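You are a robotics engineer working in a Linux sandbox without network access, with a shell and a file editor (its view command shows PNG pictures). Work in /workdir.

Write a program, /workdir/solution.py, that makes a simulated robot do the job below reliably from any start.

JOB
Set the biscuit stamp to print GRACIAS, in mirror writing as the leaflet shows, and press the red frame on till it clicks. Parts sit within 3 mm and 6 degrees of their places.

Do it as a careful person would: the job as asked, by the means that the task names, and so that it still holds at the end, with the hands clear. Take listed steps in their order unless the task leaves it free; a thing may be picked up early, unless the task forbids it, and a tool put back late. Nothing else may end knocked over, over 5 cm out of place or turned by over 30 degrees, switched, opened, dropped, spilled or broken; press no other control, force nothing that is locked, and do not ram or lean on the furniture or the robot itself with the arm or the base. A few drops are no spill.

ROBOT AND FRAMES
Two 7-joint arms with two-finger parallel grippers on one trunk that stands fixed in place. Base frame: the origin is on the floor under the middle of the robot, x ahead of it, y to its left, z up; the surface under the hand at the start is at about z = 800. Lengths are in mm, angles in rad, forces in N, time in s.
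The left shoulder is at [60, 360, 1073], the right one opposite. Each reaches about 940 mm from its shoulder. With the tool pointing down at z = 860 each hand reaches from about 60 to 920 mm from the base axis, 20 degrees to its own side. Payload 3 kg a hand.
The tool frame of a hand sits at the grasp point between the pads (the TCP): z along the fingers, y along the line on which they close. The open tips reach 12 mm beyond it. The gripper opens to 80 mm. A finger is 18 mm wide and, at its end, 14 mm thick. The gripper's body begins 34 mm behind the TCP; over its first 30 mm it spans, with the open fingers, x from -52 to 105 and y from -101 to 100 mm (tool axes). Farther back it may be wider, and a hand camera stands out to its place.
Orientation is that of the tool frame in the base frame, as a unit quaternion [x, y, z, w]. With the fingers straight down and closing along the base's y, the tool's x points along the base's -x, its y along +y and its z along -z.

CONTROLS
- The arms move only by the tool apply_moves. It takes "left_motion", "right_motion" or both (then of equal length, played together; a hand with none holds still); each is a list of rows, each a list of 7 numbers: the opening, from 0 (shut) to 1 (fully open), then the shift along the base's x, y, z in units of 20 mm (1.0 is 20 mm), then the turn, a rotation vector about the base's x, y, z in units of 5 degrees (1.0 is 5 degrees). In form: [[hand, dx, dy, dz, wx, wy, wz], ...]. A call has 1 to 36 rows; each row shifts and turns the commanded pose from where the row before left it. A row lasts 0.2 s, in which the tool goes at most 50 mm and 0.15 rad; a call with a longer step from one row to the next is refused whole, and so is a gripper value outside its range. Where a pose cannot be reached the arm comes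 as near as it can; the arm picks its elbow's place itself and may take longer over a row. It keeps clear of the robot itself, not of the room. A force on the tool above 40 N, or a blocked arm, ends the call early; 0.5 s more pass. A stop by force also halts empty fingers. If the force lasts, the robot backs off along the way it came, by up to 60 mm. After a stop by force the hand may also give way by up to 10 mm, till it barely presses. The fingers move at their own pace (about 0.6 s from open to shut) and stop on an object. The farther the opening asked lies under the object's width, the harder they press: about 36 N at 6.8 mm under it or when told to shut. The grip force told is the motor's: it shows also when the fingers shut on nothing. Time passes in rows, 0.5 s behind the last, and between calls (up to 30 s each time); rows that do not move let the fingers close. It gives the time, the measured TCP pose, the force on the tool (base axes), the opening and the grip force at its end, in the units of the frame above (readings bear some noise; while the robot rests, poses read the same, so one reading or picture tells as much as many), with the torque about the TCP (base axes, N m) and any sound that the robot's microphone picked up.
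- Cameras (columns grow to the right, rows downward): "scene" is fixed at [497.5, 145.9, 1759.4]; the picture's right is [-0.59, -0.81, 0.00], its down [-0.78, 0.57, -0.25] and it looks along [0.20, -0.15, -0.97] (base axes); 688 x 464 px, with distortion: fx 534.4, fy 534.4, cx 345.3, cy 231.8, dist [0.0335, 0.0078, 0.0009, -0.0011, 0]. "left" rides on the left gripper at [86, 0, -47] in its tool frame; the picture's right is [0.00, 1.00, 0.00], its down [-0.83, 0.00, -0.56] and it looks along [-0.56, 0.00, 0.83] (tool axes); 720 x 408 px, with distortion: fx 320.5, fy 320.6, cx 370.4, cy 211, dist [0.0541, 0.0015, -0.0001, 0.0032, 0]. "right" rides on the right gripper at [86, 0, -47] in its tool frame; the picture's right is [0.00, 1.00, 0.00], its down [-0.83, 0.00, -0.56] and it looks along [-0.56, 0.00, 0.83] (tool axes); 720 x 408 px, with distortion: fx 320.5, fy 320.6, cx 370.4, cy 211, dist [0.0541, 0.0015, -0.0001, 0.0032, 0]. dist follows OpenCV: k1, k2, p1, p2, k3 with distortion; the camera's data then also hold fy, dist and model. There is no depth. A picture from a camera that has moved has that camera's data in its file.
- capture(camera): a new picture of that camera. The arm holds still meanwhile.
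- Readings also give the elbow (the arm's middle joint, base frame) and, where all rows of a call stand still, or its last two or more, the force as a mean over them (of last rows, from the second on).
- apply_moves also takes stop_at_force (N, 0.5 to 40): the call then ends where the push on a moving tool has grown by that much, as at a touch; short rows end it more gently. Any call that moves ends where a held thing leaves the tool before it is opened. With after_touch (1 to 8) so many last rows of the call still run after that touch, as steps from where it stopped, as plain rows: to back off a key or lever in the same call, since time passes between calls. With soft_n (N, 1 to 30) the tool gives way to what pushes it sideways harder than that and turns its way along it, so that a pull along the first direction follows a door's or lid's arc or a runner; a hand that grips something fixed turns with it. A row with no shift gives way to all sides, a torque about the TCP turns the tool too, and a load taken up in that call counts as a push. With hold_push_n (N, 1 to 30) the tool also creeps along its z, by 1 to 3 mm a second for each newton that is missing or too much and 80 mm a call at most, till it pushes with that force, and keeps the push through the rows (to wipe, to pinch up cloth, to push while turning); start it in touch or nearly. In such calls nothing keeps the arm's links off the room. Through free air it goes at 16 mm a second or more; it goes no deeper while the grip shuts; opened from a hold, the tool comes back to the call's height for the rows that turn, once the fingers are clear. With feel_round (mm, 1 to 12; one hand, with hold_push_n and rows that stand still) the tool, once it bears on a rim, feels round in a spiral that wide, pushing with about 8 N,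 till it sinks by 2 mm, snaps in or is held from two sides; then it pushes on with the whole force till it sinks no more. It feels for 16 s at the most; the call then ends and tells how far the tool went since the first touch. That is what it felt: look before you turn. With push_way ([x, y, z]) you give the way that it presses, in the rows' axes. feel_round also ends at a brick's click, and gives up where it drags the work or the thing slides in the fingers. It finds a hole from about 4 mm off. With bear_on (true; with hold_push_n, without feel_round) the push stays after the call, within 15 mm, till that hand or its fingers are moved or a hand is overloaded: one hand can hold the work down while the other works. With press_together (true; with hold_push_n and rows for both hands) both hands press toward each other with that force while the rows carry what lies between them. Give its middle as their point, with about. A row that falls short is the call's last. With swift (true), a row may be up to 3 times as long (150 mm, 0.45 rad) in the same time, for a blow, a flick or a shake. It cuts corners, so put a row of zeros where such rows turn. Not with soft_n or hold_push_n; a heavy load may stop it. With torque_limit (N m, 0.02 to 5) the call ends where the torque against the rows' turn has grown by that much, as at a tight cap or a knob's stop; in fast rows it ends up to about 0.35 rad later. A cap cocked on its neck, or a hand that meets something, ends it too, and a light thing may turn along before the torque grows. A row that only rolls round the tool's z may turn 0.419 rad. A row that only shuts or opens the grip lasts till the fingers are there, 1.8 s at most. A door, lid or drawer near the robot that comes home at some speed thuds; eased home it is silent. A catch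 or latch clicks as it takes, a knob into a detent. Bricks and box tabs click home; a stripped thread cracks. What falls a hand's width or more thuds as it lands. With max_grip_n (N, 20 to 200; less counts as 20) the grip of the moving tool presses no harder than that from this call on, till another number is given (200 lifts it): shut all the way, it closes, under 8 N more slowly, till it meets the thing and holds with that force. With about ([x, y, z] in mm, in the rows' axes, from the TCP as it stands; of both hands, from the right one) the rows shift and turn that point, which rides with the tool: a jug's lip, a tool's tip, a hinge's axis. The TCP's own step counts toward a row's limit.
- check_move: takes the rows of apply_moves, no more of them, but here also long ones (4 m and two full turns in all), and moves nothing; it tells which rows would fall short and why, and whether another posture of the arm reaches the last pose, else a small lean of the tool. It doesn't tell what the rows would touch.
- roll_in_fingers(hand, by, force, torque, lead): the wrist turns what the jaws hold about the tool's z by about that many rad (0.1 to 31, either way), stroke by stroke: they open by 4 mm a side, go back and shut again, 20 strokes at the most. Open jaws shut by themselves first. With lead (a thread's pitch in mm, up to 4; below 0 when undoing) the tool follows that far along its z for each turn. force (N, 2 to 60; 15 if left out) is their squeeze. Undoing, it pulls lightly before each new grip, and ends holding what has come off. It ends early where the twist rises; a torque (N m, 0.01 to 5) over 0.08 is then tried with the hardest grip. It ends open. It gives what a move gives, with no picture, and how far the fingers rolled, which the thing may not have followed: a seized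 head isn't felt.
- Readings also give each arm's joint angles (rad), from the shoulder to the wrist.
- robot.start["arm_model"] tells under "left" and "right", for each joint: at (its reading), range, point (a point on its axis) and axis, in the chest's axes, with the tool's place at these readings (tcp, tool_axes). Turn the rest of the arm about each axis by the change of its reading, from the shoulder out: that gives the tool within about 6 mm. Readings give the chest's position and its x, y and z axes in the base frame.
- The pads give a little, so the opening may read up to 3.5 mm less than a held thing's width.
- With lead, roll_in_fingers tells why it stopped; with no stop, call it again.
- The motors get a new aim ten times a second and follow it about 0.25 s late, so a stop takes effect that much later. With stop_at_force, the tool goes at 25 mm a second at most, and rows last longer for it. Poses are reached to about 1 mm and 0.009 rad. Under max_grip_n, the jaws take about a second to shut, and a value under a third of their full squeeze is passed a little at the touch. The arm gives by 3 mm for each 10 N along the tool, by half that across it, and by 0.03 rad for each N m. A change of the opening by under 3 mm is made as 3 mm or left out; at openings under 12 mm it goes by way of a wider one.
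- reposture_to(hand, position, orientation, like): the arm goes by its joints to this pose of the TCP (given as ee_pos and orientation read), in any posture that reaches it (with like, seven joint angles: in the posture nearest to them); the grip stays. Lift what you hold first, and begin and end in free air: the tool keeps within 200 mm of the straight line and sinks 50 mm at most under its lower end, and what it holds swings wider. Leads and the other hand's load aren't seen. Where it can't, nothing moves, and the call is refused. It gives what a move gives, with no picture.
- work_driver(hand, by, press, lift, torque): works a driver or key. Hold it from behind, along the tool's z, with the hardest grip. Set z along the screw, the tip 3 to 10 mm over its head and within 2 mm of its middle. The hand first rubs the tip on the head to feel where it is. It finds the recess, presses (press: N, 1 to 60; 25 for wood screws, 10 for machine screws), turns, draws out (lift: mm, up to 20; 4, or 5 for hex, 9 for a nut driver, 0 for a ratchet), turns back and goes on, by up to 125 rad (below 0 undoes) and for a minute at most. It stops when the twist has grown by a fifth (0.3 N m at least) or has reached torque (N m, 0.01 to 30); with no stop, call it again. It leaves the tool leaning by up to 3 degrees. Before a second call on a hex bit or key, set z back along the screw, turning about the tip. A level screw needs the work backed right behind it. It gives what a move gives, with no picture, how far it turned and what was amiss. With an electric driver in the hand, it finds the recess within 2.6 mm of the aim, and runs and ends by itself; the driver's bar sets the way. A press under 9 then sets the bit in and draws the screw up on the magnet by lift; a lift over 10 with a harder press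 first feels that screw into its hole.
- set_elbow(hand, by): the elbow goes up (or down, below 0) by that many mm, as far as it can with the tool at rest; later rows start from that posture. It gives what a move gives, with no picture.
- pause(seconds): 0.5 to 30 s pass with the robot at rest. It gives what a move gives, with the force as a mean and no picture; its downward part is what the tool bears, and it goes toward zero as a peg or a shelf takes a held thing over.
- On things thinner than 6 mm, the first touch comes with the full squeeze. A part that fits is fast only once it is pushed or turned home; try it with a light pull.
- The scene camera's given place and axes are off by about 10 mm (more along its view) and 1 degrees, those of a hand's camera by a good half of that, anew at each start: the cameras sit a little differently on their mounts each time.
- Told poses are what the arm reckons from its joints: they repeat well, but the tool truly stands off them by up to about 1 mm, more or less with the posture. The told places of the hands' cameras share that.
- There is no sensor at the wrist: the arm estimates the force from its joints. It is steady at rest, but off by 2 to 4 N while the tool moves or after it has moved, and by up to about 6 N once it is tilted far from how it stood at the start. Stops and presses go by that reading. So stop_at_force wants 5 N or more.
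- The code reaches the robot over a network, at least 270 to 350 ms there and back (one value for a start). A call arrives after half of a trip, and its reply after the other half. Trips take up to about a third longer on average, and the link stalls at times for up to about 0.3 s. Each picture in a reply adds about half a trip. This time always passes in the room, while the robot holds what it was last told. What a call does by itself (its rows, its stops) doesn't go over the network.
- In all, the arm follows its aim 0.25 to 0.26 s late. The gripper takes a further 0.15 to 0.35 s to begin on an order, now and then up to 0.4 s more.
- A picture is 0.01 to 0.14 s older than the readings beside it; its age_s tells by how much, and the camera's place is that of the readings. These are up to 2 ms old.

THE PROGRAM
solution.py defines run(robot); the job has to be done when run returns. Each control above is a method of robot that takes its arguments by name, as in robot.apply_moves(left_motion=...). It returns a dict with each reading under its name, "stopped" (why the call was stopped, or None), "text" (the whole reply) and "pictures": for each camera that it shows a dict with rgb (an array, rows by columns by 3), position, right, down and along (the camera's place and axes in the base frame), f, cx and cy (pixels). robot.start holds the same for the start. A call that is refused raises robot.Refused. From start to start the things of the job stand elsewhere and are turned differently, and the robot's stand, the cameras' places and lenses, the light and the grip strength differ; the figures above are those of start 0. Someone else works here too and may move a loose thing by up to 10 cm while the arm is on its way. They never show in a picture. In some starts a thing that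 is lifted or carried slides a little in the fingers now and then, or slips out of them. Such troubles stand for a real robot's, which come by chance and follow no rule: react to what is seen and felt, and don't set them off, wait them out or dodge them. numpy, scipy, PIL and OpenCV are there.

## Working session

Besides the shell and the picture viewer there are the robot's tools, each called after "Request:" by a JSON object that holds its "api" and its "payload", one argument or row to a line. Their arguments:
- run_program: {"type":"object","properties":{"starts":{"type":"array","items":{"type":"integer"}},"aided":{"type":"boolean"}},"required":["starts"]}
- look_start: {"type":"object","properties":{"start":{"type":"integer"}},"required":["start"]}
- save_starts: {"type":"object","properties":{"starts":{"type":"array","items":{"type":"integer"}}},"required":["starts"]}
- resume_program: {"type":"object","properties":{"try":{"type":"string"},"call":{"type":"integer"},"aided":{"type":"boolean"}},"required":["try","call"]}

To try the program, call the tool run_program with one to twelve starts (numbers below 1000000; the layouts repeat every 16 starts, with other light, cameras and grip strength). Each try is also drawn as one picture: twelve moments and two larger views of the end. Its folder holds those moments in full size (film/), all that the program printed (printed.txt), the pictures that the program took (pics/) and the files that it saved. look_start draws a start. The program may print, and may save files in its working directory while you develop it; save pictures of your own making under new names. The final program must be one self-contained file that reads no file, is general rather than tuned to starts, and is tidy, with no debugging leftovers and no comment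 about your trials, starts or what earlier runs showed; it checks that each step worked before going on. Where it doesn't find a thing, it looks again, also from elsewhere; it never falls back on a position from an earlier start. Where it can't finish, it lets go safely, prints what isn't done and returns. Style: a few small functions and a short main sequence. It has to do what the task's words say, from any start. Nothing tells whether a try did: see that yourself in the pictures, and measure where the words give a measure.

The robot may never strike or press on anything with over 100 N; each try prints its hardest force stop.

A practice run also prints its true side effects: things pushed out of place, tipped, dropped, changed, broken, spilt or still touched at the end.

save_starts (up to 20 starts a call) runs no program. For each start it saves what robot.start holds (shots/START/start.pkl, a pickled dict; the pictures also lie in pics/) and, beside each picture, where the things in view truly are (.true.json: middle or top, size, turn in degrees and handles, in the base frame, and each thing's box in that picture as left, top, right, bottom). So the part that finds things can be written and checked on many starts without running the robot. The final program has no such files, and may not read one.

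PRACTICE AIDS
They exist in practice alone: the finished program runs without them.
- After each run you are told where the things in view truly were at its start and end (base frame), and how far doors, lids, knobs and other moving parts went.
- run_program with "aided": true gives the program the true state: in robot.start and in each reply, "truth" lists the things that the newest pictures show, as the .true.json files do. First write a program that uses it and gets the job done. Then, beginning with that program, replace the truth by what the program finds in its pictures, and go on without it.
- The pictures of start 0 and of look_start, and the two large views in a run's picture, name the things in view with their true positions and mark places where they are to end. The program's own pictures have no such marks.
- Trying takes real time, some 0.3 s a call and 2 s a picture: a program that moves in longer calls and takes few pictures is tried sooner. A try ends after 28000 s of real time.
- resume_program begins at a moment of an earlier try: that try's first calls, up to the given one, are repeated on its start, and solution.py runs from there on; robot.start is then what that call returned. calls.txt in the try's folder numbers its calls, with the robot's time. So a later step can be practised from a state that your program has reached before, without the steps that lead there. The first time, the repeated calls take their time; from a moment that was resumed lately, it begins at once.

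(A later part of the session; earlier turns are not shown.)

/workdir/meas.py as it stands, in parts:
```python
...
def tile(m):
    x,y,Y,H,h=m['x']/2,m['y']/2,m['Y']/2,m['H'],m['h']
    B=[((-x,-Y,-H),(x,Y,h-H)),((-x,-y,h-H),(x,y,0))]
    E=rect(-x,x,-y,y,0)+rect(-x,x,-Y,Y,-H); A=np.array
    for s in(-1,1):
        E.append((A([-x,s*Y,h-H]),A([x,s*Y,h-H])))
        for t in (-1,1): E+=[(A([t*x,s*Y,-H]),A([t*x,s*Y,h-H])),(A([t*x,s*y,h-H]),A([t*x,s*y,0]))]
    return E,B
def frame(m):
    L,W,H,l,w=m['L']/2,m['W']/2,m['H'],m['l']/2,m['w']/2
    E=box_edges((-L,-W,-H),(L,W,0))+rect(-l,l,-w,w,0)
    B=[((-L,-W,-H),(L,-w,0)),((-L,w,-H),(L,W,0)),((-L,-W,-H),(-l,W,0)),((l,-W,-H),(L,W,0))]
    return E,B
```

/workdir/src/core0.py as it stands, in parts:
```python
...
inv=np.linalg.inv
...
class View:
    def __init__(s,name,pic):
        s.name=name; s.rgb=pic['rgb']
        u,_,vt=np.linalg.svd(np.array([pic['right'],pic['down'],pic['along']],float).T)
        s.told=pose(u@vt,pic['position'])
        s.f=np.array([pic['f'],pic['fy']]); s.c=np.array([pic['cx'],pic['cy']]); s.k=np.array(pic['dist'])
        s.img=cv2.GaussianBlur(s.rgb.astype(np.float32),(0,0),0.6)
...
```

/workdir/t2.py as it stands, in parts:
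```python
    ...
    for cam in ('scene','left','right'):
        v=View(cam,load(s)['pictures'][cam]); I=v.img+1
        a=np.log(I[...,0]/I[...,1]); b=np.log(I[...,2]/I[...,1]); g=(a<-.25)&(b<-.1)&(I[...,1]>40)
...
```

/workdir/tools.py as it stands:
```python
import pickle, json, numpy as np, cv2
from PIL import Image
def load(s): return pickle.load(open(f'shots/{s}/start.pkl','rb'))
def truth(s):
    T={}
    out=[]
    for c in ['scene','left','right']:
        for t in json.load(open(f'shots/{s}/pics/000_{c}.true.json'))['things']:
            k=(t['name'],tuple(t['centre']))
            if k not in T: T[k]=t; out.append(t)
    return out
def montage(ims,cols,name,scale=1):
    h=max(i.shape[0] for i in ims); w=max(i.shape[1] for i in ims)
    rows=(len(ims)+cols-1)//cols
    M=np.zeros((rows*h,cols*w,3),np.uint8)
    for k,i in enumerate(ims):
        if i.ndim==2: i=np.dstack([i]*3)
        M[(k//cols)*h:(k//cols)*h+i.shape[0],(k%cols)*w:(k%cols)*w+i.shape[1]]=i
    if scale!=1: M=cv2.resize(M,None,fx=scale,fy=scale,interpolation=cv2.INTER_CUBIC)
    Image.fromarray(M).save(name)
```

View /workdir/v/a.png

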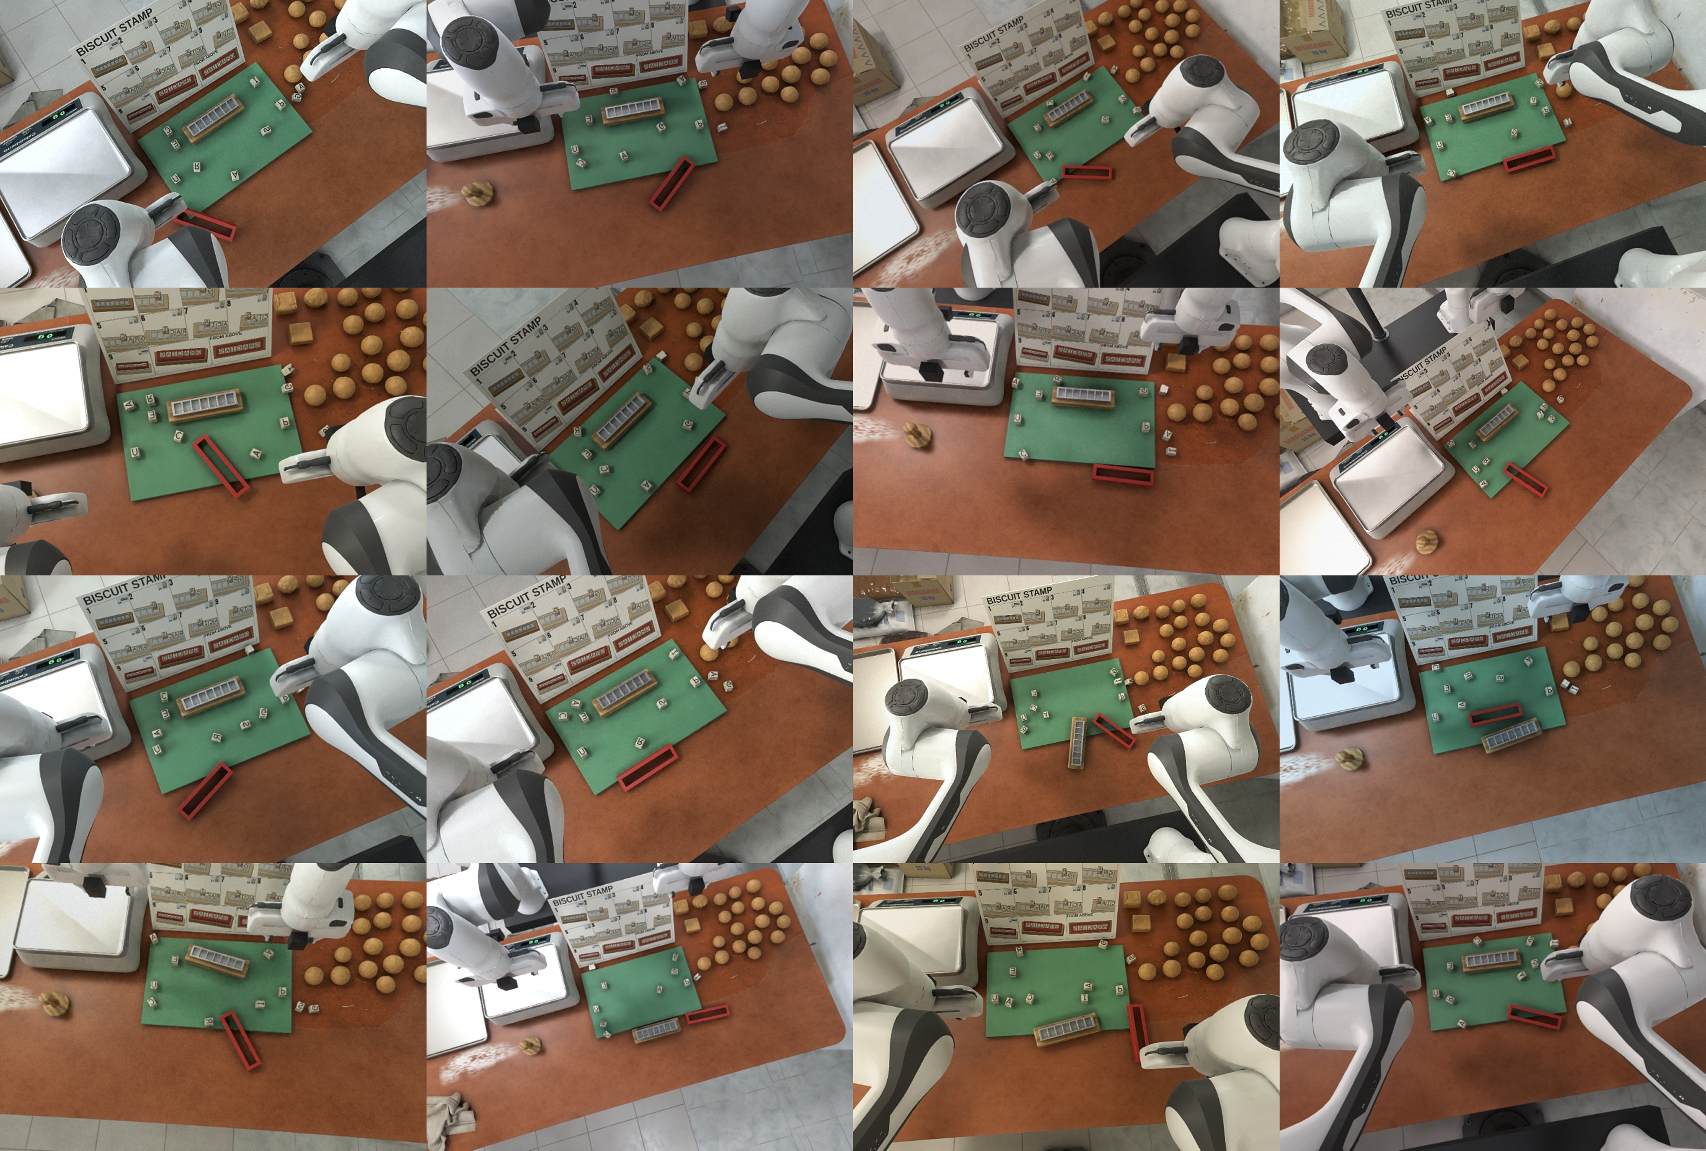

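```bash
mkdir -p /workdir/src && cd /workdir && cat > src/a_geom.py <<'EOF'
"""Set the biscuit stamp to GRACIAS and press its frame on.

Lengths are in mm, angles in degrees, and poses are 4 x 4 matrices in the base frame.
"""
from itertools import product

import cv2
import numpy as np
from numpy.linalg import inv, norm
from scipy.spatial.transform import Rotation

WORD = "GRACIAS"
TABLE = 800.0


class Trouble(Exception):
    """A step did not go as planned."""


# ---------------------------------------------------------------- geometry

def shift(x=0.0, y=0.0, z=0.0):
    T = np.eye(4)
    T[:3, 3] = x, y, z
    return T


def turn(x=0.0, y=0.0, z=0.0):
    T = np.eye(4)
    T[:3, :3] = cv2.Rodrigues(np.radians([x, y, z]))[0]
    return T


def placed(T, point):
    """The orientation of T at another point."""
    return shift(*(point - T[:3, 3])) @ T


def nudged(T, step):
    """T shifted by step[:3] and turned about its origin by step[3:], in base axes."""
    return placed(turn(*step[3:]) @ T, T[:3, 3] + step[:3])


def step_between(A, B):
    spin = Rotation.from_matrix(B[:3, :3] @ A[:3, :3].T).as_rotvec()
    return np.r_[B[:3, 3] - A[:3, 3], np.degrees(spin)]


def apply(T, points):
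    return np.asarray(points) @ T[:3, :3].T + T[:3, 3]


def lean_of(T):
    """The angle between the z axis of T and straight up."""
    return np.degrees(np.arccos(np.clip(T[2, 2], -1, 1)))


def box(x, y, z0, z1):
    return (-x, -y, z0), (x, y, z1)


def corners(boxes):
    return np.array([c for low, high in boxes for c in product(*zip(low, high))], float)


def lattice(low, high, gap):
    """Points on the faces of a box."""
    axes = [np.linspace(a, b, int(np.ceil((b - a) / gap)) + 1) for a, b in zip(low, high)]
    points = np.array(list(product(*axes)))
    return points[((points == low) | (points == high)).any(1)]


DOWN = turn(y=180)
EOF
cat > /tmp/fk.py <<'EOF'
import pickle,numpy as np
L=pickle.load(open('/workdir/runs/004_start0/log.pkl','rb'))
for l in L: print(l['tag'],l['cam'],l['r']['right_width'],l['r']['left_width'])
EOF
python3 /tmp/fk.py; ls runs/*; cat runs/008_start0/calls.txt | head -30
```

```text
f left 80.2 80.2
f right 80.2 80.2
f left 80.2 80.2
f right 80.2 80.2
f left 23.6 80.2
f right 23.6 80.2
runs/002_start0:
calls.txt
film
film.png
pics
printed.txt
solution.py

runs/003_start0:
calls.txt
film
film.png
log.pkl
pics
printed.txt
solution.py

runs/004_start0:
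calls.txt
film
film.png
log.pkl
pics
printed.txt
solution.py

runs/005_start0:
calls.txt
film
film.png
log.pkl
pics
printed.txt
solution.py

runs/006_start0:
calls.txt
film
film.png
log.pkl
pics
printed.txt
solution.py

runs/007_start0:
calls.txt
film
film.png
pics
printed.txt
solution.py

runs/007_start2:
calls.txt
film
film.png
pics
printed.txt
solution.py

runs/007_start3:
calls.txt
film
film.png
pics
printed.txt
solution.py

runs/008_start0:
calls.txt
film
film.png
log.pkl
pics
printed.txt
solution.py
1 2.9 s apply_moves
2 6.2 s apply_moves
3 8.4 s apply_moves
4 9.9 s apply_moves
5 10.2 s capture
6 12.1 s apply_moves
7 12.5 s capture
8 16.2 s apply_moves
9 17.6 s apply_moves
10 18.9 s apply_moves
11 21.2 s apply_moves
12 21.5 s capture
13 23.0 s apply_moves
14 24.3 s apply_moves
15 25.5 s apply_moves
16 27.6 s apply_moves
17 28.9 s apply_moves
18 30.2 s apply_moves
19 31.4 s apply_moves
20 33.7 s apply_moves
21 35.0 s apply_moves
22 36.4 s apply_moves
23 37.7 s apply_moves
24 39.9 s apply_moves
25 41.2 s apply_moves
26 42.5 s apply_moves
27 43.7 s apply_moves
28 45.9 s apply_moves
29 47.1 s apply_moves
30 48.4 s apply_moves
```

```bash
cd /workdir && python3 -c "
from tools import *
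L=pickle.load(open('runs/004_start0/log.pkl','rb'))
M=pickle.load(open('runs/008_start0/log.pkl','rb'))
print([m['tag'] for m in M])
montage([L[0]['pic']['rgb'],L[2]['pic']['rgb'],L[5]['pic']['rgb'],[m for m in M if m['tag']=='held'][0]['pic']['rgb']],2,'v/a.png',1)
"
```

```text
['shut', 'held', 'in', 'in', 'feel', 'feel', 'feel', 'end']
```

View /workdir/v/a.png

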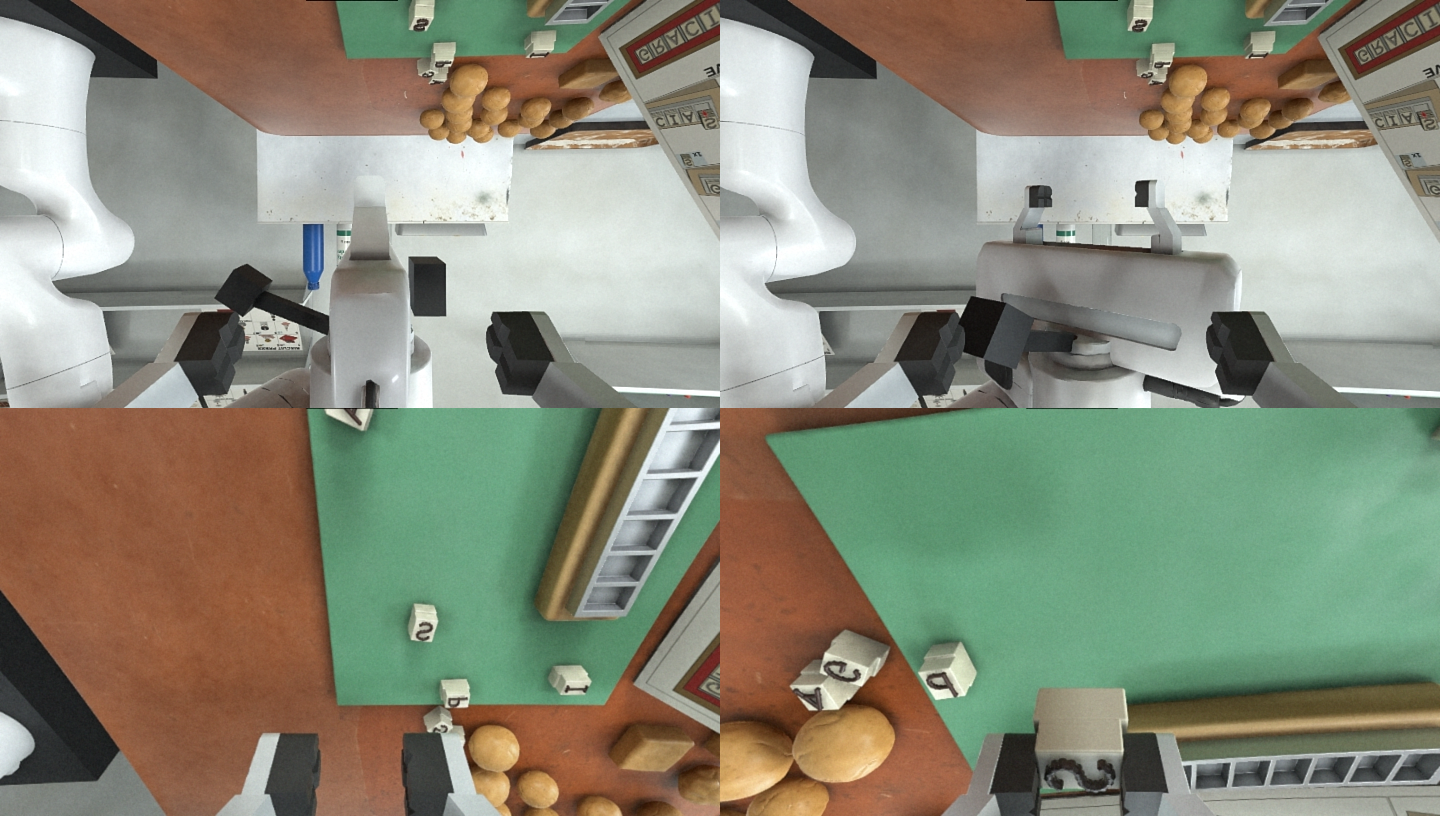

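```bash
cd /workdir && cat > src/b_view.py <<'EOF'


# ---------------------------------------------------------------- pictures

def sample(image, uv):
    maps = uv.reshape(-1, uv.shape[-2], 2).astype(np.float32)
    values = cv2.remap(image, maps, None, cv2.INTER_LINEAR, borderMode=cv2.BORDER_REPLICATE)
    return values.reshape(uv.shape[:-1] + image.shape[2:])


def told_pose(picture):
    u, _, vt = np.linalg.svd(np.array([picture[k] for k in ("right", "down", "along")]).T)
    T = shift(*picture["position"])
    T[:3, :3] = u @ vt
    return T


class Camera:
    """A camera, and the correction from its told place to its true one."""

    def __init__(self, robot, name):
        self.robot, self.name, self.mount = robot, name, np.eye(4)

    def look(self):
        return View(self, self.robot.capture(camera=self.name)["pictures"][self.name])


class View:
    """One picture with its geometry."""

    def __init__(self, camera, picture):
        self.camera, self.told = camera, told_pose(picture)
        self.focal = np.array([picture["f"], picture["fy"]])
        self.centre = np.array([picture["cx"], picture["cy"]])
        self.dist = picture["dist"]
        self.image = cv2.GaussianBlur(picture["rgb"].astype(np.float32), (0, 0), 0.6)
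        log = np.log(self.image + 8)
        self.red, self.blue = log[..., 0] - log[..., 1], log[..., 2] - log[..., 1]
        self.open = np.pad(np.ones(np.subtract(self.red.shape, 8), np.float32), 4)

    @property
    def pose(self):
        return self.told @ self.camera.mount

    def project(self, points):
        local = apply(inv(self.pose), points)
        x, y = (local[..., i] / np.maximum(local[..., 2], 1) for i in (0, 1))
        k1, k2, p1, p2, k3 = self.dist
        r2 = np.minimum(x * x + y * y, 4)
        gain = 1 + r2 * (k1 + r2 * (k2 + r2 * k3))
        return self.centre + self.focal * np.stack([x * gain + 2 * p1 * x * y + p2 * (r2 + 2 * x * x),
                                                    y * gain + 2 * p2 * x * y + p1 * (r2 + 2 * y * y)], -1)

    def cover(self, points):
        """Mark the outline of these points as not to be looked at."""
        outline = cv2.convexHull(self.project(points).clip(-3000, 3000).astype(np.int32))
        cv2.fillConvexPoly(self.open, outline, 0)

    def shows(self, uv):
        return sample(self.open, uv) > 0.99


def grid(xs, ys, z):
    return np.stack(np.broadcast_arrays(xs[:, None], ys[None], z), -1).astype(float)


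# ---------------------------------------------------------------- fitting shapes to edges

def ring(x, y, z, middle=0.0):
    points = [(middle + i * x, j * y, z) for i, j in ((-1, -1), (1, -1), (1, 1), (-1, 1))]
    return [(points[i - 1], points[i]) for i in range(4)]


def posts(x, y, z0, z1):
    return [((i, j, z0), (i, j, z1)) for i in (-x, x) for j in (-y, y)]


class Shape:
    """The boxes that make up a part, and points along the edges that show on it."""

    def __init__(self, boxes, edges, gap):
        self.boxes, self.corners = np.array(boxes, float), corners(boxes)
        points, ways = [], []
        for a, b in np.array(edges, float):
            count = max(2, round(norm(b - a) / gap))
            points += list(np.linspace(a, b, count + 2)[1:-1])
            ways += [(b - a) / norm(b - a)] * count
        self.points, self.ways = np.array(points), np.array(ways)


class Thing:
    def __init__(self, shape, pose, letter=None):
        self.shape, self.pose, self.letter = shape, pose, letter

    @property
    def place(self):
        return self.pose[:3, 3]

    def hides(self, points, eye):
        T = inv(self.pose)
        points = apply(T, points)[:, None]
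        ray = apply(T, eye) - points + 1e-9
        a, b = (self.shape.boxes[:, 0] + 0.15 - points) / ray, (self.shape.boxes[:, 1] - 0.15 - points) / ray
        enter, leave = np.minimum(a, b).max(2), np.maximum(a, b).min(2)
        return ((leave > np.maximum(enter, 0)) & (enter < 1)).any(1)


BOARD = Shape([box(220, 140, -12, 0)], ring(220, 140, 0) + ring(220, 140, -12), 10)
TILE = Shape([box(9, 13, 0, 11), box(9, 11, 10, 20.7)],
             ring(9, 13, 0) + ring(9, 13, 11)[1::2] + ring(9, 11, 20.7)
             + posts(9, 13, 0, 11) + posts(9, 11, 11, 20.7), 1.5)
BLOCK = Shape([box(95, 28, -39, -12), box(81, 17.5, -13, -0.1)],
              ring(81, 17.5, 0) + [e for i in range(-3, 4) for e in ring(9.5, 13.5, 0, 22 * i)], 3)
FRAME = Shape([((-85.5, -22, 0), (85.5, -12.2, 19.5)), ((-85.5, 12.2, 0), (85.5, 22, 19.5)),
               ((-85.5, -22, 0), (-77, 22, 19.5)), ((77, -22, 0), (85.5, 22, 19.5))],
              ring(85.5, 22, 0) + ring(85.5, 22, 19.5) + ring(77, 12.2, 19.5) + posts(85.5, 22, 0, 19.5), 3)


def edge_offsets(image, uv, normal, reach):
    """How far along each normal the nearest clear edge lies, and whether there is one."""
    steps = np.arange(-reach - 1, reach + 1.01, 0.5)
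    line, side = uv[:, None] + normal[:, None] * steps[:, None], normal[:, None, ::-1] * (-1.2, 1.2)
    profile = sum(sample(image, line + k * side) for k in (-1, 0, 1)).reshape(len(uv), len(steps), -1) / 3
    slope, steps = norm(profile[:, 2:] - profile[:, :-2], axis=2), steps[2:-2]
    a, b, c = slope[:, :-2], slope[:, 1:-1], slope[:, 2:]
    merit = np.where((b >= a) & (b >= c) & (b > 4), np.minimum(b, 25) * np.exp(-(steps / reach) ** 2), 0)
    best = np.arange(len(uv)), merit.argmax(1)
    a, b, c = a[best], b[best], c[best]
    return steps[best[1]] + 0.25 * (a - c) / np.minimum(a - 2 * b + c, -1e-6), merit[best] > 0


def edge_terms(thing, view, reach, others):
    """Offsets of a thing's edges in a picture, and how they change as the thing moves."""
    points = apply(thing.pose, thing.shape.points)
    uv = view.project(points)
    seen = view.shows(uv)
    for other in [thing] + [o for o in others if o is not thing]:
        seen[seen] = ~other.hides(points[seen], view.pose[:3, 3])
    if not seen.any():
        return np.zeros((0, 3)), np.zeros((0, 3)), np.zeros(0), 0
    points, uv = points[seen], uv[seen]
    slopes = (view.project(points[:, None] + 0.1 * np.eye(3)) - uv[:, None]) / 0.1
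    along = np.einsum("ni,nij->nj", thing.shape.ways[seen] @ thing.pose[:3, :3].T, slopes)
    normal = along[:, ::-1] * (1, -1) / norm(along, axis=1)[:, None]
    offset, found = edge_offsets(view.red * 150 if thing.shape is BOARD else view.image, uv, normal, reach)
    return points[found], np.einsum("nij,nj->ni", slopes, normal)[found], offset[found], len(points)


def fit(things, views, reaches, others=(), cameras=(), firmness=(0.1, 0.1, 0.1, 0.05, 0.05, 0.05)):
    """Move things, and the mounts of cameras, till the edges lie on those in the pictures.

    Returns the share of the edge points that then agree.
    """
    first = [t.pose for t in things]
    prior = np.r_[np.tile(firmness, len(things)), np.tile((0.3, 0.3, 0.3, 2, 2, 2), len(cameras))] ** 2
    for reach in reaches:
        rows, offsets, total = [], [], 0
        for (i, thing), view in product(enumerate(things), views):
            points, slope, offset, count = edge_terms(thing, view, reach, others)
            row = np.zeros((len(points), len(things) + len(cameras), 6))
            row[:, i] = np.c_[slope, np.radians(np.cross(points - thing.place, slope))]
            if view.camera in cameras:
                axes, eye = view.pose[:3, :3], view.pose[:3, 3]
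                row[:, len(things) + cameras.index(view.camera)] = -np.c_[
                    slope @ axes, np.radians(np.cross(points - eye, slope)) @ axes]
            rows.append(row.reshape(len(points), len(prior)))
            offsets.append(offset)
            total += count
        J, offset = np.concatenate(rows), np.concatenate(offsets)
        gone = np.concatenate([step_between(T, t.pose) for T, t in zip(first, things)]
                              + [step_between(np.eye(4), c.mount) for c in cameras])
        step = np.zeros(len(prior))
        for _ in range(6):
            weight = 1 / (1 + ((offset - J @ step) / max(0.4, reach / 3)) ** 2)
            step = np.linalg.solve(J.T @ (J * weight[:, None]) + np.diag(prior), J.T @ (weight * offset) - prior * gone)
        for thing, part in zip(things, step.reshape(-1, 6)):
            thing.pose = nudged(thing.pose, part)
        for camera, part in zip(cameras, step.reshape(-1, 6)[len(things):]):
            camera.mount = camera.mount @ nudged(np.eye(4), part)
    return (abs(offset - J @ step) < 0.8).sum() / max(total, 1)
EOF
cat > src/d_arm.py <<'EOF'


# ---------------------------------------------------------------- room to move

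class Relief:
    """The height of whatever stands on the table, as a map with 1 mm cells."""

    CORNER, SIZE = np.array([-100.0, -900.0]), (1400, 1800)

    def __init__(self, heights=None):
        self.heights = np.full(self.SIZE, TABLE, np.float32) if heights is None else heights.copy()

    def raise_to(self, points, top=None):
        """Fill the outline of these points, up to their top."""
        outline = cv2.convexHull(np.round(points[:, 1::-1] - self.CORNER[::-1]).astype(np.int32))
        patch = cv2.fillConvexPoly(np.zeros(self.SIZE, np.uint8), outline, 1) > 0
        self.heights[patch] = np.maximum(self.heights[patch], points[:, 2].max() if top is None else top)

    def holding(self, things):
        """A copy with these things on it, widened by the margins for fingers and for the rest."""
        relief = Relief(self.heights)
        for thing in things:
            for part in thing.shape.boxes:
                relief.raise_to(apply(thing.pose, corners([part])), top_of(thing, part))
        relief.near, relief.far = (cv2.dilate(relief.heights, disc(r)) for r in (2, 8))
        return relief

    def room(self, points, heights):
        """The least height of each set of points over the map."""
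        i, j = (np.round(points[..., k] - self.CORNER[k]).astype(int).clip(0, self.SIZE[k] - 1) for k in (0, 1))
        return (points[..., 2] - heights[i, j]).min(-1)


def disc(radius):
    return cv2.getStructuringElement(cv2.MORPH_ELLIPSE, (2 * radius + 1, 2 * radius + 1))


def top_of(thing, part):
    return apply(thing.pose, corners([part]))[:, 2].max()


def finger_points(opening):
    """Points on both fingers in the tool frame; the fingers thicken toward the hand."""
    points = lattice((-9, 0, -34), (9, 1, 12), 6)
    points[:, 1] = opening / 2 + points[:, 1] * np.interp(points[:, 2], (-34, -6, 12), (28, 16, 14))
    return np.r_[points, points * (1, -1, 1)]


HAND = np.concatenate([lattice(*box(21, 102, -46, -34), 14), lattice(*box(32, 102, -100, -46), 28),
                       lattice((-52, -18, -80), (-30, 18, -35), 16), lattice((72, -20, -80), (110, 20, -39), 14),
                       lattice(*box(58, 58, -280, -100), 60)])
JOINT = np.array([(x, y, -55.0 if x or y else -80.0) for x, y in product((-65, 0, 65), repeat=2)])


def transform_all(poses, points):
    return points @ poses[:, :3, :3].transpose(0, 2, 1) + poses[:, None, :3, 3]


# ---------------------------------------------------------------- arms

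class Arm:
    """One arm with its hand and camera."""

    REACH, UPPER, FORE = 704.0, 326.6, 392.8

    def __init__(self, robot, name):
        self.robot, self.name, self.camera = robot, name, Camera(robot, name)
        model = robot.start["arm_model"][name]
        self.shoulder = np.add(robot.start["chest position"], model["point"][0])
        self.side = np.sign(self.shoulder[1])
        self.twists = np.degrees(model["range"][6]) + (12, -12)
        self.read(robot.start)
        self.eye = inv(self.pose) @ told_pose(robot.start["pictures"][name])
        self.aim, self.trust, self.opening = self.pose, 3, 80.0

    def read(self, reply):
        self.pose = shift(*reply[self.name + "_ee_pos"])
        self.pose[:3, :3] = Rotation.from_quat(reply[self.name + "_orientation"]).as_matrix()
        self.width, self.force = reply[self.name + "_width"], np.array(reply[self.name + "_force"])
        self.reply = reply

    def look(self):
        view = self.camera.look()
        self.pose = view.told @ inv(self.eye)
        for finger in np.split(finger_points(self.width), 2):
            view.cover(apply(self.pose, finger))
        return view

    def bearing(self, poses):
        return np.degrees(np.arctan2(poses[..., 1, 3] - self.shoulder[1], poses[..., 0, 3] - self.shoulder[0]))

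    def coordinates(self, poses):
        """Place, swing from straight down, and yaw as the wrist can take it."""
        q = Rotation.from_matrix(poses[:, :3, :3] @ DOWN[:3, :3]).as_quat()
        yaw = 2 * np.arctan2(q[:, 2], q[:, 3])
        swing = (Rotation.from_quat(q) * Rotation.from_rotvec(np.outer(-yaw, (0, 0, 1)))).as_rotvec()
        least = self.bearing(poses) + self.twists.mean() - 180
        return np.c_[poses[:, :3, 3], np.degrees(swing[:, :2]), least + (np.degrees(yaw) - least) % 360]

    def slack(self, poses, relief, opening):
        """For each pose, the mm that are left to the nearest limit: reach, wrist or obstacle."""
        axis = poses[:, :3, 2]
        knuckle = poses[:, :3, 3] - 207 * axis
        inward = self.shoulder - knuckle
        inward -= axis * (inward * axis).sum(1)[:, None]
        wrist = knuckle + 88 * inward / norm(inward, axis=1)[:, None]
        span = norm(wrist - self.shoulder, axis=1)[:, None]
        out = (wrist - self.shoulder) / span
        up = (0, 0, 1) - out * out[:, 2:]
        run = (span ** 2 + self.UPPER ** 2 - self.FORE ** 2) / (2 * span)
        elbow = self.shoulder + out * run + up * np.sqrt(np.maximum(self.UPPER ** 2 - run ** 2, 0))
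        links = np.concatenate([np.linspace(wrist, elbow, 9), np.linspace(elbow, self.shoulder, 7)[1:4]])
        links = (links.transpose(1, 0, 2)[:, :, None] + JOINT).reshape(len(poses), -1, 3)
        twist = self.coordinates(poses)[:, 5] - self.bearing(poses)
        return np.min([self.REACH - span[:, 0], span[:, 0] - 260, twist - self.twists[0], self.twists[1] - twist,
                       relief.room(transform_all(poses, finger_points(opening)), relief.near) - 1.5,
                       relief.room(transform_all(poses, HAND), relief.far) - 3,
                       relief.room(links, relief.far)], 0)

    def line(self, stops, pace=40.0):
        """Poses a row apart along straight lines through the given coordinates."""
        legs = []
        for a, b in zip(stops, stops[1:]):
            rows = max(norm((b - a)[:3]) / pace, (norm((b - a)[3:5]) + abs(b - a)[5]) / 7.5, 1)
            legs += list(np.linspace(a, b, int(np.ceil(rows)) + 1)[1:])
        return np.array([shift(*q[:3]) @ turn(*q[3:5]) @ turn(z=q[5]) @ DOWN for q in legs])

    def route(self, goal, relief, load=None):
        """The shortest of a few ways to the goal that is clear, also for the points of a load."""
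        start, end = self.coordinates(np.array([self.pose, goal]))
        ways = [[start, end]]
        for height, inset in product((890, 920, 960, 1020, 1110, 1160), (0, 0.12, 0.3)):
            over = [np.r_[q[:2] + inset * (self.shoulder[:2] - q[:2]), max(q[2], height), q[3:]] for q in (start, end)]
            ways += [[start, *over, end], [start, over[0], np.r_[over[1][:3], 0, 0, end[5]], end]]
        for way in sorted(ways, key=lambda w: norm(np.diff(w, axis=0)[:, :3], axis=1).sum()):
            poses = self.line(way, 8)
            ends = np.minimum(*(norm(poses[:, :3, 3] - q[:3], axis=1) for q in (start, end)))
            margin = np.minimum(ends / 4 - 4, 12)
            clear = self.slack(poses, Relief.raised(relief, margin), self.opening) > -6
            if clear.all():
                return self.line(way)
        raise Trouble("no free way for the %s hand" % self.name)
EOF
```

```text
(no output)
```

```bash
cd /workdir && cat > src/d_arm.py <<'EOF'


# ---------------------------------------------------------------- room to move

class Relief:
    """The height of whatever stands on the table, as a map with 1 mm cells."""

    CORNER, SIZE = np.array([-100.0, -900.0]), (1400, 1800)

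    def __init__(self, heights=None):
        self.heights = np.full(self.SIZE, TABLE, np.float32) if heights is None else heights.copy()

    def add(self, points):
        """Fill the outline of these points up to the highest of them."""
        outline = cv2.convexHull(np.round(points[:, 1::-1] - self.CORNER[::-1]).astype(np.int32))
        patch = cv2.fillConvexPoly(np.zeros(self.SIZE, np.uint8), outline, 1) > 0
        self.heights[patch] = np.maximum(self.heights[patch], points[:, 2].max())

    def among(self, things):
        """A copy with these things on it, widened by a narrow and by a wide margin."""
        relief = Relief(self.heights)
        for thing in things:
            for part in thing.shape.boxes:
                relief.add(apply(thing.pose, corners([part])))
        relief.narrow, relief.wide = (cv2.dilate(relief.heights, disc(r)) for r in (2, 8))
        return relief

    def under(self, points, heights):
        """How high the map is under each point."""
        i, j = (np.round(points[..., k] - self.CORNER[k]).astype(int).clip(0, self.SIZE[k] - 1) for k in (0, 1))
        return heights[i, j]

    def room(self, poses, points, heights):
        """For each pose, the least height of its points over the map."""
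        points = points @ poses[:, :3, :3].transpose(0, 2, 1) + poses[:, None, :3, 3]
        return (points[..., 2] - self.under(points, heights)).min(-1)


def disc(radius):
    return cv2.getStructuringElement(cv2.MORPH_ELLIPSE, (2 * radius + 1, 2 * radius + 1))


def finger_points(opening):
    """Points on both fingers in the tool frame; the fingers thicken toward the hand."""
    points = lattice((-9, 0, -34), (9, 1, 12), 6)
    points[:, 1] = opening / 2 + points[:, 1] * np.interp(points[:, 2], (-34, -6, 12), (28, 16, 14))
    return np.r_[points, points * (1, -1, 1)]


HAND = np.concatenate([lattice(*box(21, 102, -46, -34), 14), lattice(*box(32, 102, -100, -46), 28),
                       lattice((-52, -18, -80), (-30, 18, -35), 16), lattice((72, -20, -80), (110, 20, -39), 14),
                       lattice(*box(58, 58, -280, -100), 60)])
JOINT = np.array([(x, y, -55.0 if x or y else -80.0) for x, y in product((-60, 0, 60), repeat=2)])


# ---------------------------------------------------------------- arms

class Arm:
    """One arm with its hand and camera."""

    REACH, UPPER, FORE = 704.0, 326.6, 392.8
    UNITS = np.array([20.0, 20.0, 20.0, 5.0, 5.0, 5.0])

    def __init__(self, robot, name):
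        self.robot, self.name, self.camera = robot, name, Camera(robot, name)
        model = robot.start["arm_model"][name]
        self.shoulder = np.add(robot.start["chest position"], model["point"][0])
        self.side = np.sign(self.shoulder[1])
        self.twists = np.degrees(model["range"][6]) + (12, -12)
        self.read(robot.start)
        self.eye = inv(self.pose) @ told_pose(robot.start["pictures"][name])
        self.aim, self.settled, self.opening = self.pose, 3, 80.0

    def read(self, reply):
        self.pose = shift(*reply[self.name + "_ee_pos"])
        self.pose[:3, :3] = Rotation.from_quat(reply[self.name + "_orientation"]).as_matrix()
        self.width, self.text = reply[self.name + "_width"], reply["text"]

    def look(self):
        view = self.camera.look()
        self.pose = view.told @ inv(self.eye)
        for finger in np.split(finger_points(self.width), 2):
            view.cover(apply(self.pose, finger))
        return view

    def bearing(self, poses):
        return np.degrees(np.arctan2(poses[:, 1, 3] - self.shoulder[1], poses[:, 0, 3] - self.shoulder[0]))

    def coordinates(self, poses):
        """Place, swing from straight down, and yaw as the wrist can take it."""
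        spin = Rotation.from_matrix(poses[:, :3, :3] @ DOWN[:3, :3])
        yaw = 2 * np.arctan2(*spin.as_quat()[:, 2:].T)
        swing = (spin * Rotation.from_rotvec(np.outer(-yaw, (0, 0, 1)))).as_rotvec()
        least = self.bearing(poses) + self.twists.mean() - 180
        return np.c_[poses[:, :3, 3], np.degrees(swing[:, :2]), least + (np.degrees(yaw) - least) % 360]

    def wrist(self, poses):
        axis = poses[:, :3, 2]
        knuckle = poses[:, :3, 3] - 207 * axis
        inward = self.shoulder - knuckle
        inward -= axis * (inward * axis).sum(1)[:, None]
        return knuckle + 88 * inward / norm(inward, axis=1)[:, None]

    def slack(self, poses):
        """For each pose, the mm of reach or the degrees of twist that are left."""
        span = norm(self.wrist(poses) - self.shoulder, axis=1)
        twist = self.coordinates(poses)[:, 5] - self.bearing(poses)
        return np.min([self.REACH - span, span - 260, twist - self.twists[0], self.twists[1] - twist], 0)

    def elbow(self, wrist):
        span = norm(wrist - self.shoulder, axis=1)[:, None]
        out = (wrist - self.shoulder) / span
        run = (span ** 2 + self.UPPER ** 2 - self.FORE ** 2) / (2 * span)
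        rise = np.sqrt(np.maximum(self.UPPER ** 2 - run ** 2, 0))
        return self.shoulder + out * run + ((0, 0, 1) - out * out[:, 2:]) * rise

    def room(self, poses, relief, opening):
        """For each pose, how far fingers, hand and arm stay above everything, margins taken off."""
        wrist = self.wrist(poses)
        elbow = self.elbow(wrist)
        links = np.r_[np.linspace(wrist, elbow, 9), np.linspace(elbow, self.shoulder, 7)[1:4]][:, :, None] + JOINT
        return np.min([relief.room(poses, finger_points(opening), relief.narrow) - 1.5,
                       relief.room(poses, HAND, relief.wide) - 3,
                       (links[..., 2] - relief.under(links, relief.wide)).min((0, 2))], 0)

    @staticmethod
    def line(stops, detail=1):
        """Poses along straight lines through these coordinates, so many to a row."""
        steps = []
        for a, b in zip(stops, stops[1:]):
            rows = max(norm((b - a)[:3]) / 40, (norm((b - a)[3:5]) + abs(b - a)[5]) / 7.5, 1)
            steps += list(np.linspace(a, b, detail * int(np.ceil(rows)) + 1)[1:])
        return np.array([shift(*q[:3]) @ turn(*q[3:5]) @ turn(z=q[5]) @ DOWN for q in steps])

    def route(self, goal, relief, load):
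        """The shortest of a few ways to the goal that keeps the hand and the points of its load clear."""
        ends = self.coordinates(np.array([self.pose, goal]))
        ways = [ends]
        for height, inset in product((890, 920, 960, 1020, 1110, 1160), (0, 0.12, 0.3)):
            over = [np.r_[q[:2] + inset * (self.shoulder[:2] - q[:2]), max(q[2], height), q[3:]] for q in ends]
            erect = [q * (1, 1, 1, 0, 0, 1) for q in over]
            ways += [[ends[0], *over, ends[1]], [ends[0], *erect, ends[1]]]
        for way in sorted(ways, key=lambda w: abs(np.diff(w, axis=0)).sum()):
            poses = np.r_[[self.pose], self.line(way, 4)]
            room = self.room(poses, relief, self.width)
            if load is not None:
                room = np.minimum(room, relief.room(poses, load, relief.wide))
            gone = np.r_[0, norm(np.diff(poses[:, :3, 3], axis=0), axis=1).cumsum()]
            need = np.minimum(np.minimum(room[0] + gone / 8, room[-1] + (gone[-1] - gone) / 8) - 1, 14)
            if (room >= need).all() and self.slack(poses).min() > min(-8, self.slack(poses[:1])[0] - 1):
                return self.line(way)
        raise Trouble("the %s hand finds no free way" % self.name)

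    def follow(self, poses, **options):
        """Move through the poses, one a row, and tell whether the arm came through unhindered."""
        rows = []
        for T in [*poses, poses[-1]]:
            step = np.round(step_between(self.aim, T) / self.UNITS, 2)
            self.aim = nudged(self.aim, step * self.UNITS)
            rows.append([self.opening / 80, *step.tolist()])
        for first in range(0, len(rows), 36):
            reply = self.robot.apply_moves(**{self.name + "_motion": rows[first:first + 36]}, **options)
            self.read(reply)
            if reply["stopped"] or "out of reach" in self.text:
                self.aim, self.settled = self.pose, 0
                return False
        # Rows count from the commanded pose, which is not told: it is averaged from the readings.
        self.settled = min(self.settled + 1, 4)
        self.aim = nudged(self.aim, step_between(self.aim, self.pose) / self.settled)
        return True

    def go(self, goal, relief, load=None):
        if not self.follow(self.route(goal, relief, load)) and norm(step_between(self.pose, goal)) > 3:
            raise Trouble("the %s hand did not get where it should" % self.name)

    def slide(self, goal, **options):
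        """Move straight to the goal."""
        return self.follow(self.line(self.coordinates(np.array([self.pose, goal]))), **options)

    def grip(self, opening):
        self.opening = opening
        self.read(self.robot.apply_moves(**{self.name + "_motion": [[opening / 80, 0, 0, 0, 0, 0, 0]]}))

    def park(self, relief):
        self.go(shift(430, 480 * self.side, 1150) @ turn(z=-90 * self.side) @ DOWN, relief)

    def lookouts(self, point, distances, relief):
        """Poses within reach from which the camera looks at the point."""
        poses = []
        for distance, yaw, pitch, roll in product(distances, range(0, 360, 15), (-10, 5, 20, 34), (-15, 0, 15)):
            T = turn(z=yaw) @ DOWN @ turn(roll, pitch)
            poses.append(placed(T, point - apply(T @ self.eye, (0, 0, distance))))
        poses = np.array(poses)
        poses = poses[self.slack(poses) > 5]
        return poses[self.room(poses, relief, self.width) > 20] if len(poses) else poses
EOF
cat > src/c_find0.py <<'EOF'


def top_view(view, image, xs, ys, z):
    uv = view.project(grid(xs, ys, z))
    return np.where(view.shows(uv), sample(image, uv), np.nan)


def find_board(view):
    """The green board, with its y axis toward the leaflet."""
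    xs, ys = np.arange(200, 1200, 2.0), np.arange(-700, 700, 2.0)
    green = cv2.morphologyEx(np.uint8(top_view(view, view.red, xs, ys, TABLE + 12) < -0.22), cv2.MORPH_OPEN, disc(2))
    outlines = cv2.findContours(green, cv2.RETR_EXTERNAL, cv2.CHAIN_APPROX_SIMPLE)[0]
    (j, i), size, angle = cv2.minAreaRect(max(outlines, key=cv2.contourArea))
    yaw = 90 - angle if size[0] > size[1] else -angle
    poses = [shift(xs[0] + 2 * i, ys[0] + 2 * j, TABLE + 12) @ turn(z=yaw + a) for a in (0, 180)]
    beyond = grid(np.arange(-150, 150, 10), np.arange(200, 280, 10), 0)
    print('board', np.round(size), poses[0][:3,3])
    return Thing(BOARD, min(poses, key=lambda T: np.median(sample(view.red, view.project(apply(T, beyond))))))
EOF
cat > src/x_survey.py <<'EOF'


import pickle
def rough_relief(board):
    relief = Relief()
    relief.add(apply(board.pose, corners([box(700, 400, 0, 110)])))
    for d in range(0, 200, 10):
        relief.add(apply(board.pose, corners([((-235, 140 + d, 0), (255, 400, min(d * 1.38 + 10, 260)))])))
    return relief.among([])


def varied(poses, count):
    """A few of the poses whose orientations differ most."""
    flat = poses[:, :3, :3].reshape(-1, 9)
    chosen = [poses[:, 2, 0].argmax()]
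    while len(chosen) < count:
        chosen.append(norm(flat[:, None] - flat[chosen], axis=2).min(1).argmax())
    return poses[chosen]


def run(robot):
    LOG = []
    cap = robot.capture
    class R:
        start = robot.start
        def capture(s, camera):
            r = cap(camera=camera); LOG.append(dict(cam=camera, pic=r['pictures'][camera], truth=r.get('truth'), r=s.last)); return r
        def apply_moves(s, **k):
            r = robot.apply_moves(**k); s.last = {k: v for k, v in r.items() if k not in ('pictures', 'truth')}
            if r['stopped'] or 'reach' in r['text']: print('!!', r['text'])
            return r
    rb = R()
    arms = [Arm(rb, n) for n in ('left', 'right')]
    scene = Camera(rb, 'scene')
    empty = Relief().among([])
    for arm in arms:
        arm.park(empty)
    board = find_board(scene.look())
    relief = rough_relief(board)
    try:
        for arm in arms:
            poses = varied(arm.lookouts(board.place + (0, 90 * arm.side, 0), (270, 330), relief), 5)
            poses = poses[arm.coordinates(poses)[:, 5].argsort()[::int(arm.side)]]
            for T in poses:
                arm.go(T, relief)
                e = step_between(T, arm.pose)
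                arm.look()
                print(arm.name, np.round(arm.coordinates(T[None])[0]), 'err', np.round(e, 2), 'elbow', np.round(np.array(rb.last[arm.name + '_elbow']) - arm.elbow(arm.wrist(T[None]))[0]), rb.last[arm.name + '_joint angles'], rb.last['clock'])
            arm.park(relief)
    finally:
        pickle.dump(dict(log=LOG, board=board.pose, start={k: v for k, v in robot.start.items()}), open('log.pkl', 'wb'))
EOF
cat src/a_geom.py src/b_view.py src/c_find0.py src/d_arm.py src/x_survey.py > solution.py
cat > fake.py <<'EOF'
# kinematic stand-in for dry runs
import numpy as np, pickle
from scipy.spatial.transform import Rotation as Rot
class Fake:
    def __init__(s,n):
        s.start=pickle.load(open(f'shots/{n}/start.pkl','rb')); s.r={k:v for k,v in s.start.items() if k not in('pictures','arm_model')}; s.t=0
    def apply_moves(s,**k):
        for h in('left','right'):
            if h+'_motion' in k:
                p=np.array(s.r[h+'_ee_pos'],float); R=Rot.from_quat(s.r[h+'_orientation'])
                for r in k[h+'_motion']:
                    assert np.linalg.norm(r[1:4])*20<=50 and np.radians(np.linalg.norm(r[4:])*5)<=.15,r
                    p+=np.array(r[1:4])*20; R=Rot.from_rotvec(np.radians(np.array(r[4:])*5))*R; s.t+=.2
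                s.t+=.8; s.r=dict(s.r); s.r[h+'_ee_pos']=list(p); s.r[h+'_orientation']=list(R.as_quat()); s.r['clock']=round(s.t,1); s.r['text']=''
        return s.r
    def capture(s,camera):
        pic=dict(s.start['pictures'][camera])
        if camera!='scene':
            D=Rot.from_quat(s.r[camera+'_orientation'])*Rot.from_quat(s.start[camera+'_orientation']).inv()
            pic['position']=s.r[camera+'_ee_pos']+D.apply(np.subtract(pic['position'],s.start[camera+'_ee_pos']))
            for k in('right','down','along'): pic[k]=D.apply(pic[k])
        return dict(pictures={camera:pic})
EOF
cd /workdir && time python3 -c "
import solution as S, fake, os
for n in (0,1,13):
    S.run(fake.Fake(n))
os.remove('log.pkl')
" | cut -c1-70,170-300
```

```text
board [219. 139.] [691.3861084  -37.81359863 812.        ]
left [ 630.   32.  989.   -4.  -37. -210.] err [-0.09  0.07 -0.03  0. 
left [ 759.  119.  974.   -7.    7. -135.] err [ 0.03 -0.06 -0.01 -0.0
left [656.  20. 994.  25.   4. -45.] err [-0.1   0.02 -0.04 -0.02  0.0
left [ 555.  108. 1010.  -15.  -10.    0.] err [ 0.09  0.08  0.05  0.0
left [723.  84. 995. -24.  24.  45.] err [ 0.    0.09  0.1  -0.02 -0. 
right [691. -86. 995. -34.   0.  90.] err [ 0.06 -0.05 -0.04 -0.   -0.
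right [ 554. -186. 1009.   -4.  -18.   45.] err [-0.06  0.08 -0.03  0.
right [ 687. -175.  994.   15.   20.    0.] err [ 0.05 -0.05 -0.01 -0.
right [692. -31. 973. -10.   0. -90.] err [-0.04  0.06  0.05  0.01 -0.
right [ 664. -185.  989.   23.  -29. -165.] err [-0.07 -0.1  -0.05  0.
board [137. 216.] [602.57440186  55.30651855 812.        ]
left [ 698.  145.  974.    0.   10. -180.] err [ 0.07 -0.07  0.07  0.0
left [555. 148. 994.  20. -15. -90.] err [ 0.1   0.09 -0.07  0.01  0.0
left [ 545.  282. 1009.  -18.    4.  -45.] err [ 0.08  0.09 -0.06 -0.0
left [646. 145. 995.   0.  34.   0.] err [ 0.07  0.05 -0.07  0.01  0.0
left [556. 155. 994. -23.  -9.  75.] err [ 0.01  0.1  -0.1   0.01 -0.0
right [ 652. -118.  973.    9.    5.  120.] err [ 0.07 -0.04 -0.04 -0.
right [614.   6. 995. -33.   9.  75.] err [ 0.08  0.04 -0.07  0.01  0.
right [586. -80. 994.  20.  15. -15.] err [ 0.07 -0.02  0.04  0.01 -0.
right [ 627.   59.  973.  -10.    3. -105.] err [-0.08  0.02 -0.04 -0.
right [ 579. -105. 1048.   23.  -29. -165.] err [-0.07 -0.09  0.07 -0.
board [217. 139.] [628.99993896  50.99987793 812.        ]
left [ 561.  109. 1047.   -4.  -37. -210.] err [ 0.02 -0.06  0.03  0. 
left [ 720.  166.  974.   -3.   10. -165.] err [-0.01 -0.1  -0.08  0.0
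left [582. 130. 994.  23.  -9. -75.] err [ 0.01 -0.05 -0.01 -0.02 -0.0
left [672. 152. 995.  -9.  33.  15.] err [ 0.09  0.    0.08 -0.02 -0. 
left [572. 105. 988.  -9. -13.  75.] err [ 0.08 -0.07  0.05 -0.    0.0
right [630.   3. 995. -34.   0.  90.] err [-0.03 -0.08 -0.09 -0.   -0.
right [ 493.  -98. 1009.   -4.  -18.   45.] err [-0.    0.08  0.05  0.
right [625. -87. 994.  15.  20.   0.] err [ 0.01 -0.07  0.   -0.02  0.
right [628.  58. 973. -10.   0. -90.] err [ 0.03  0.    0.05  0.01 -0.
right [ 601.  -95.  989.   23.  -29. -165.] err [-0.07  0.09  0.    0.
real	0m2.031s
user	0m1.758s
sys	0m0.262s
```

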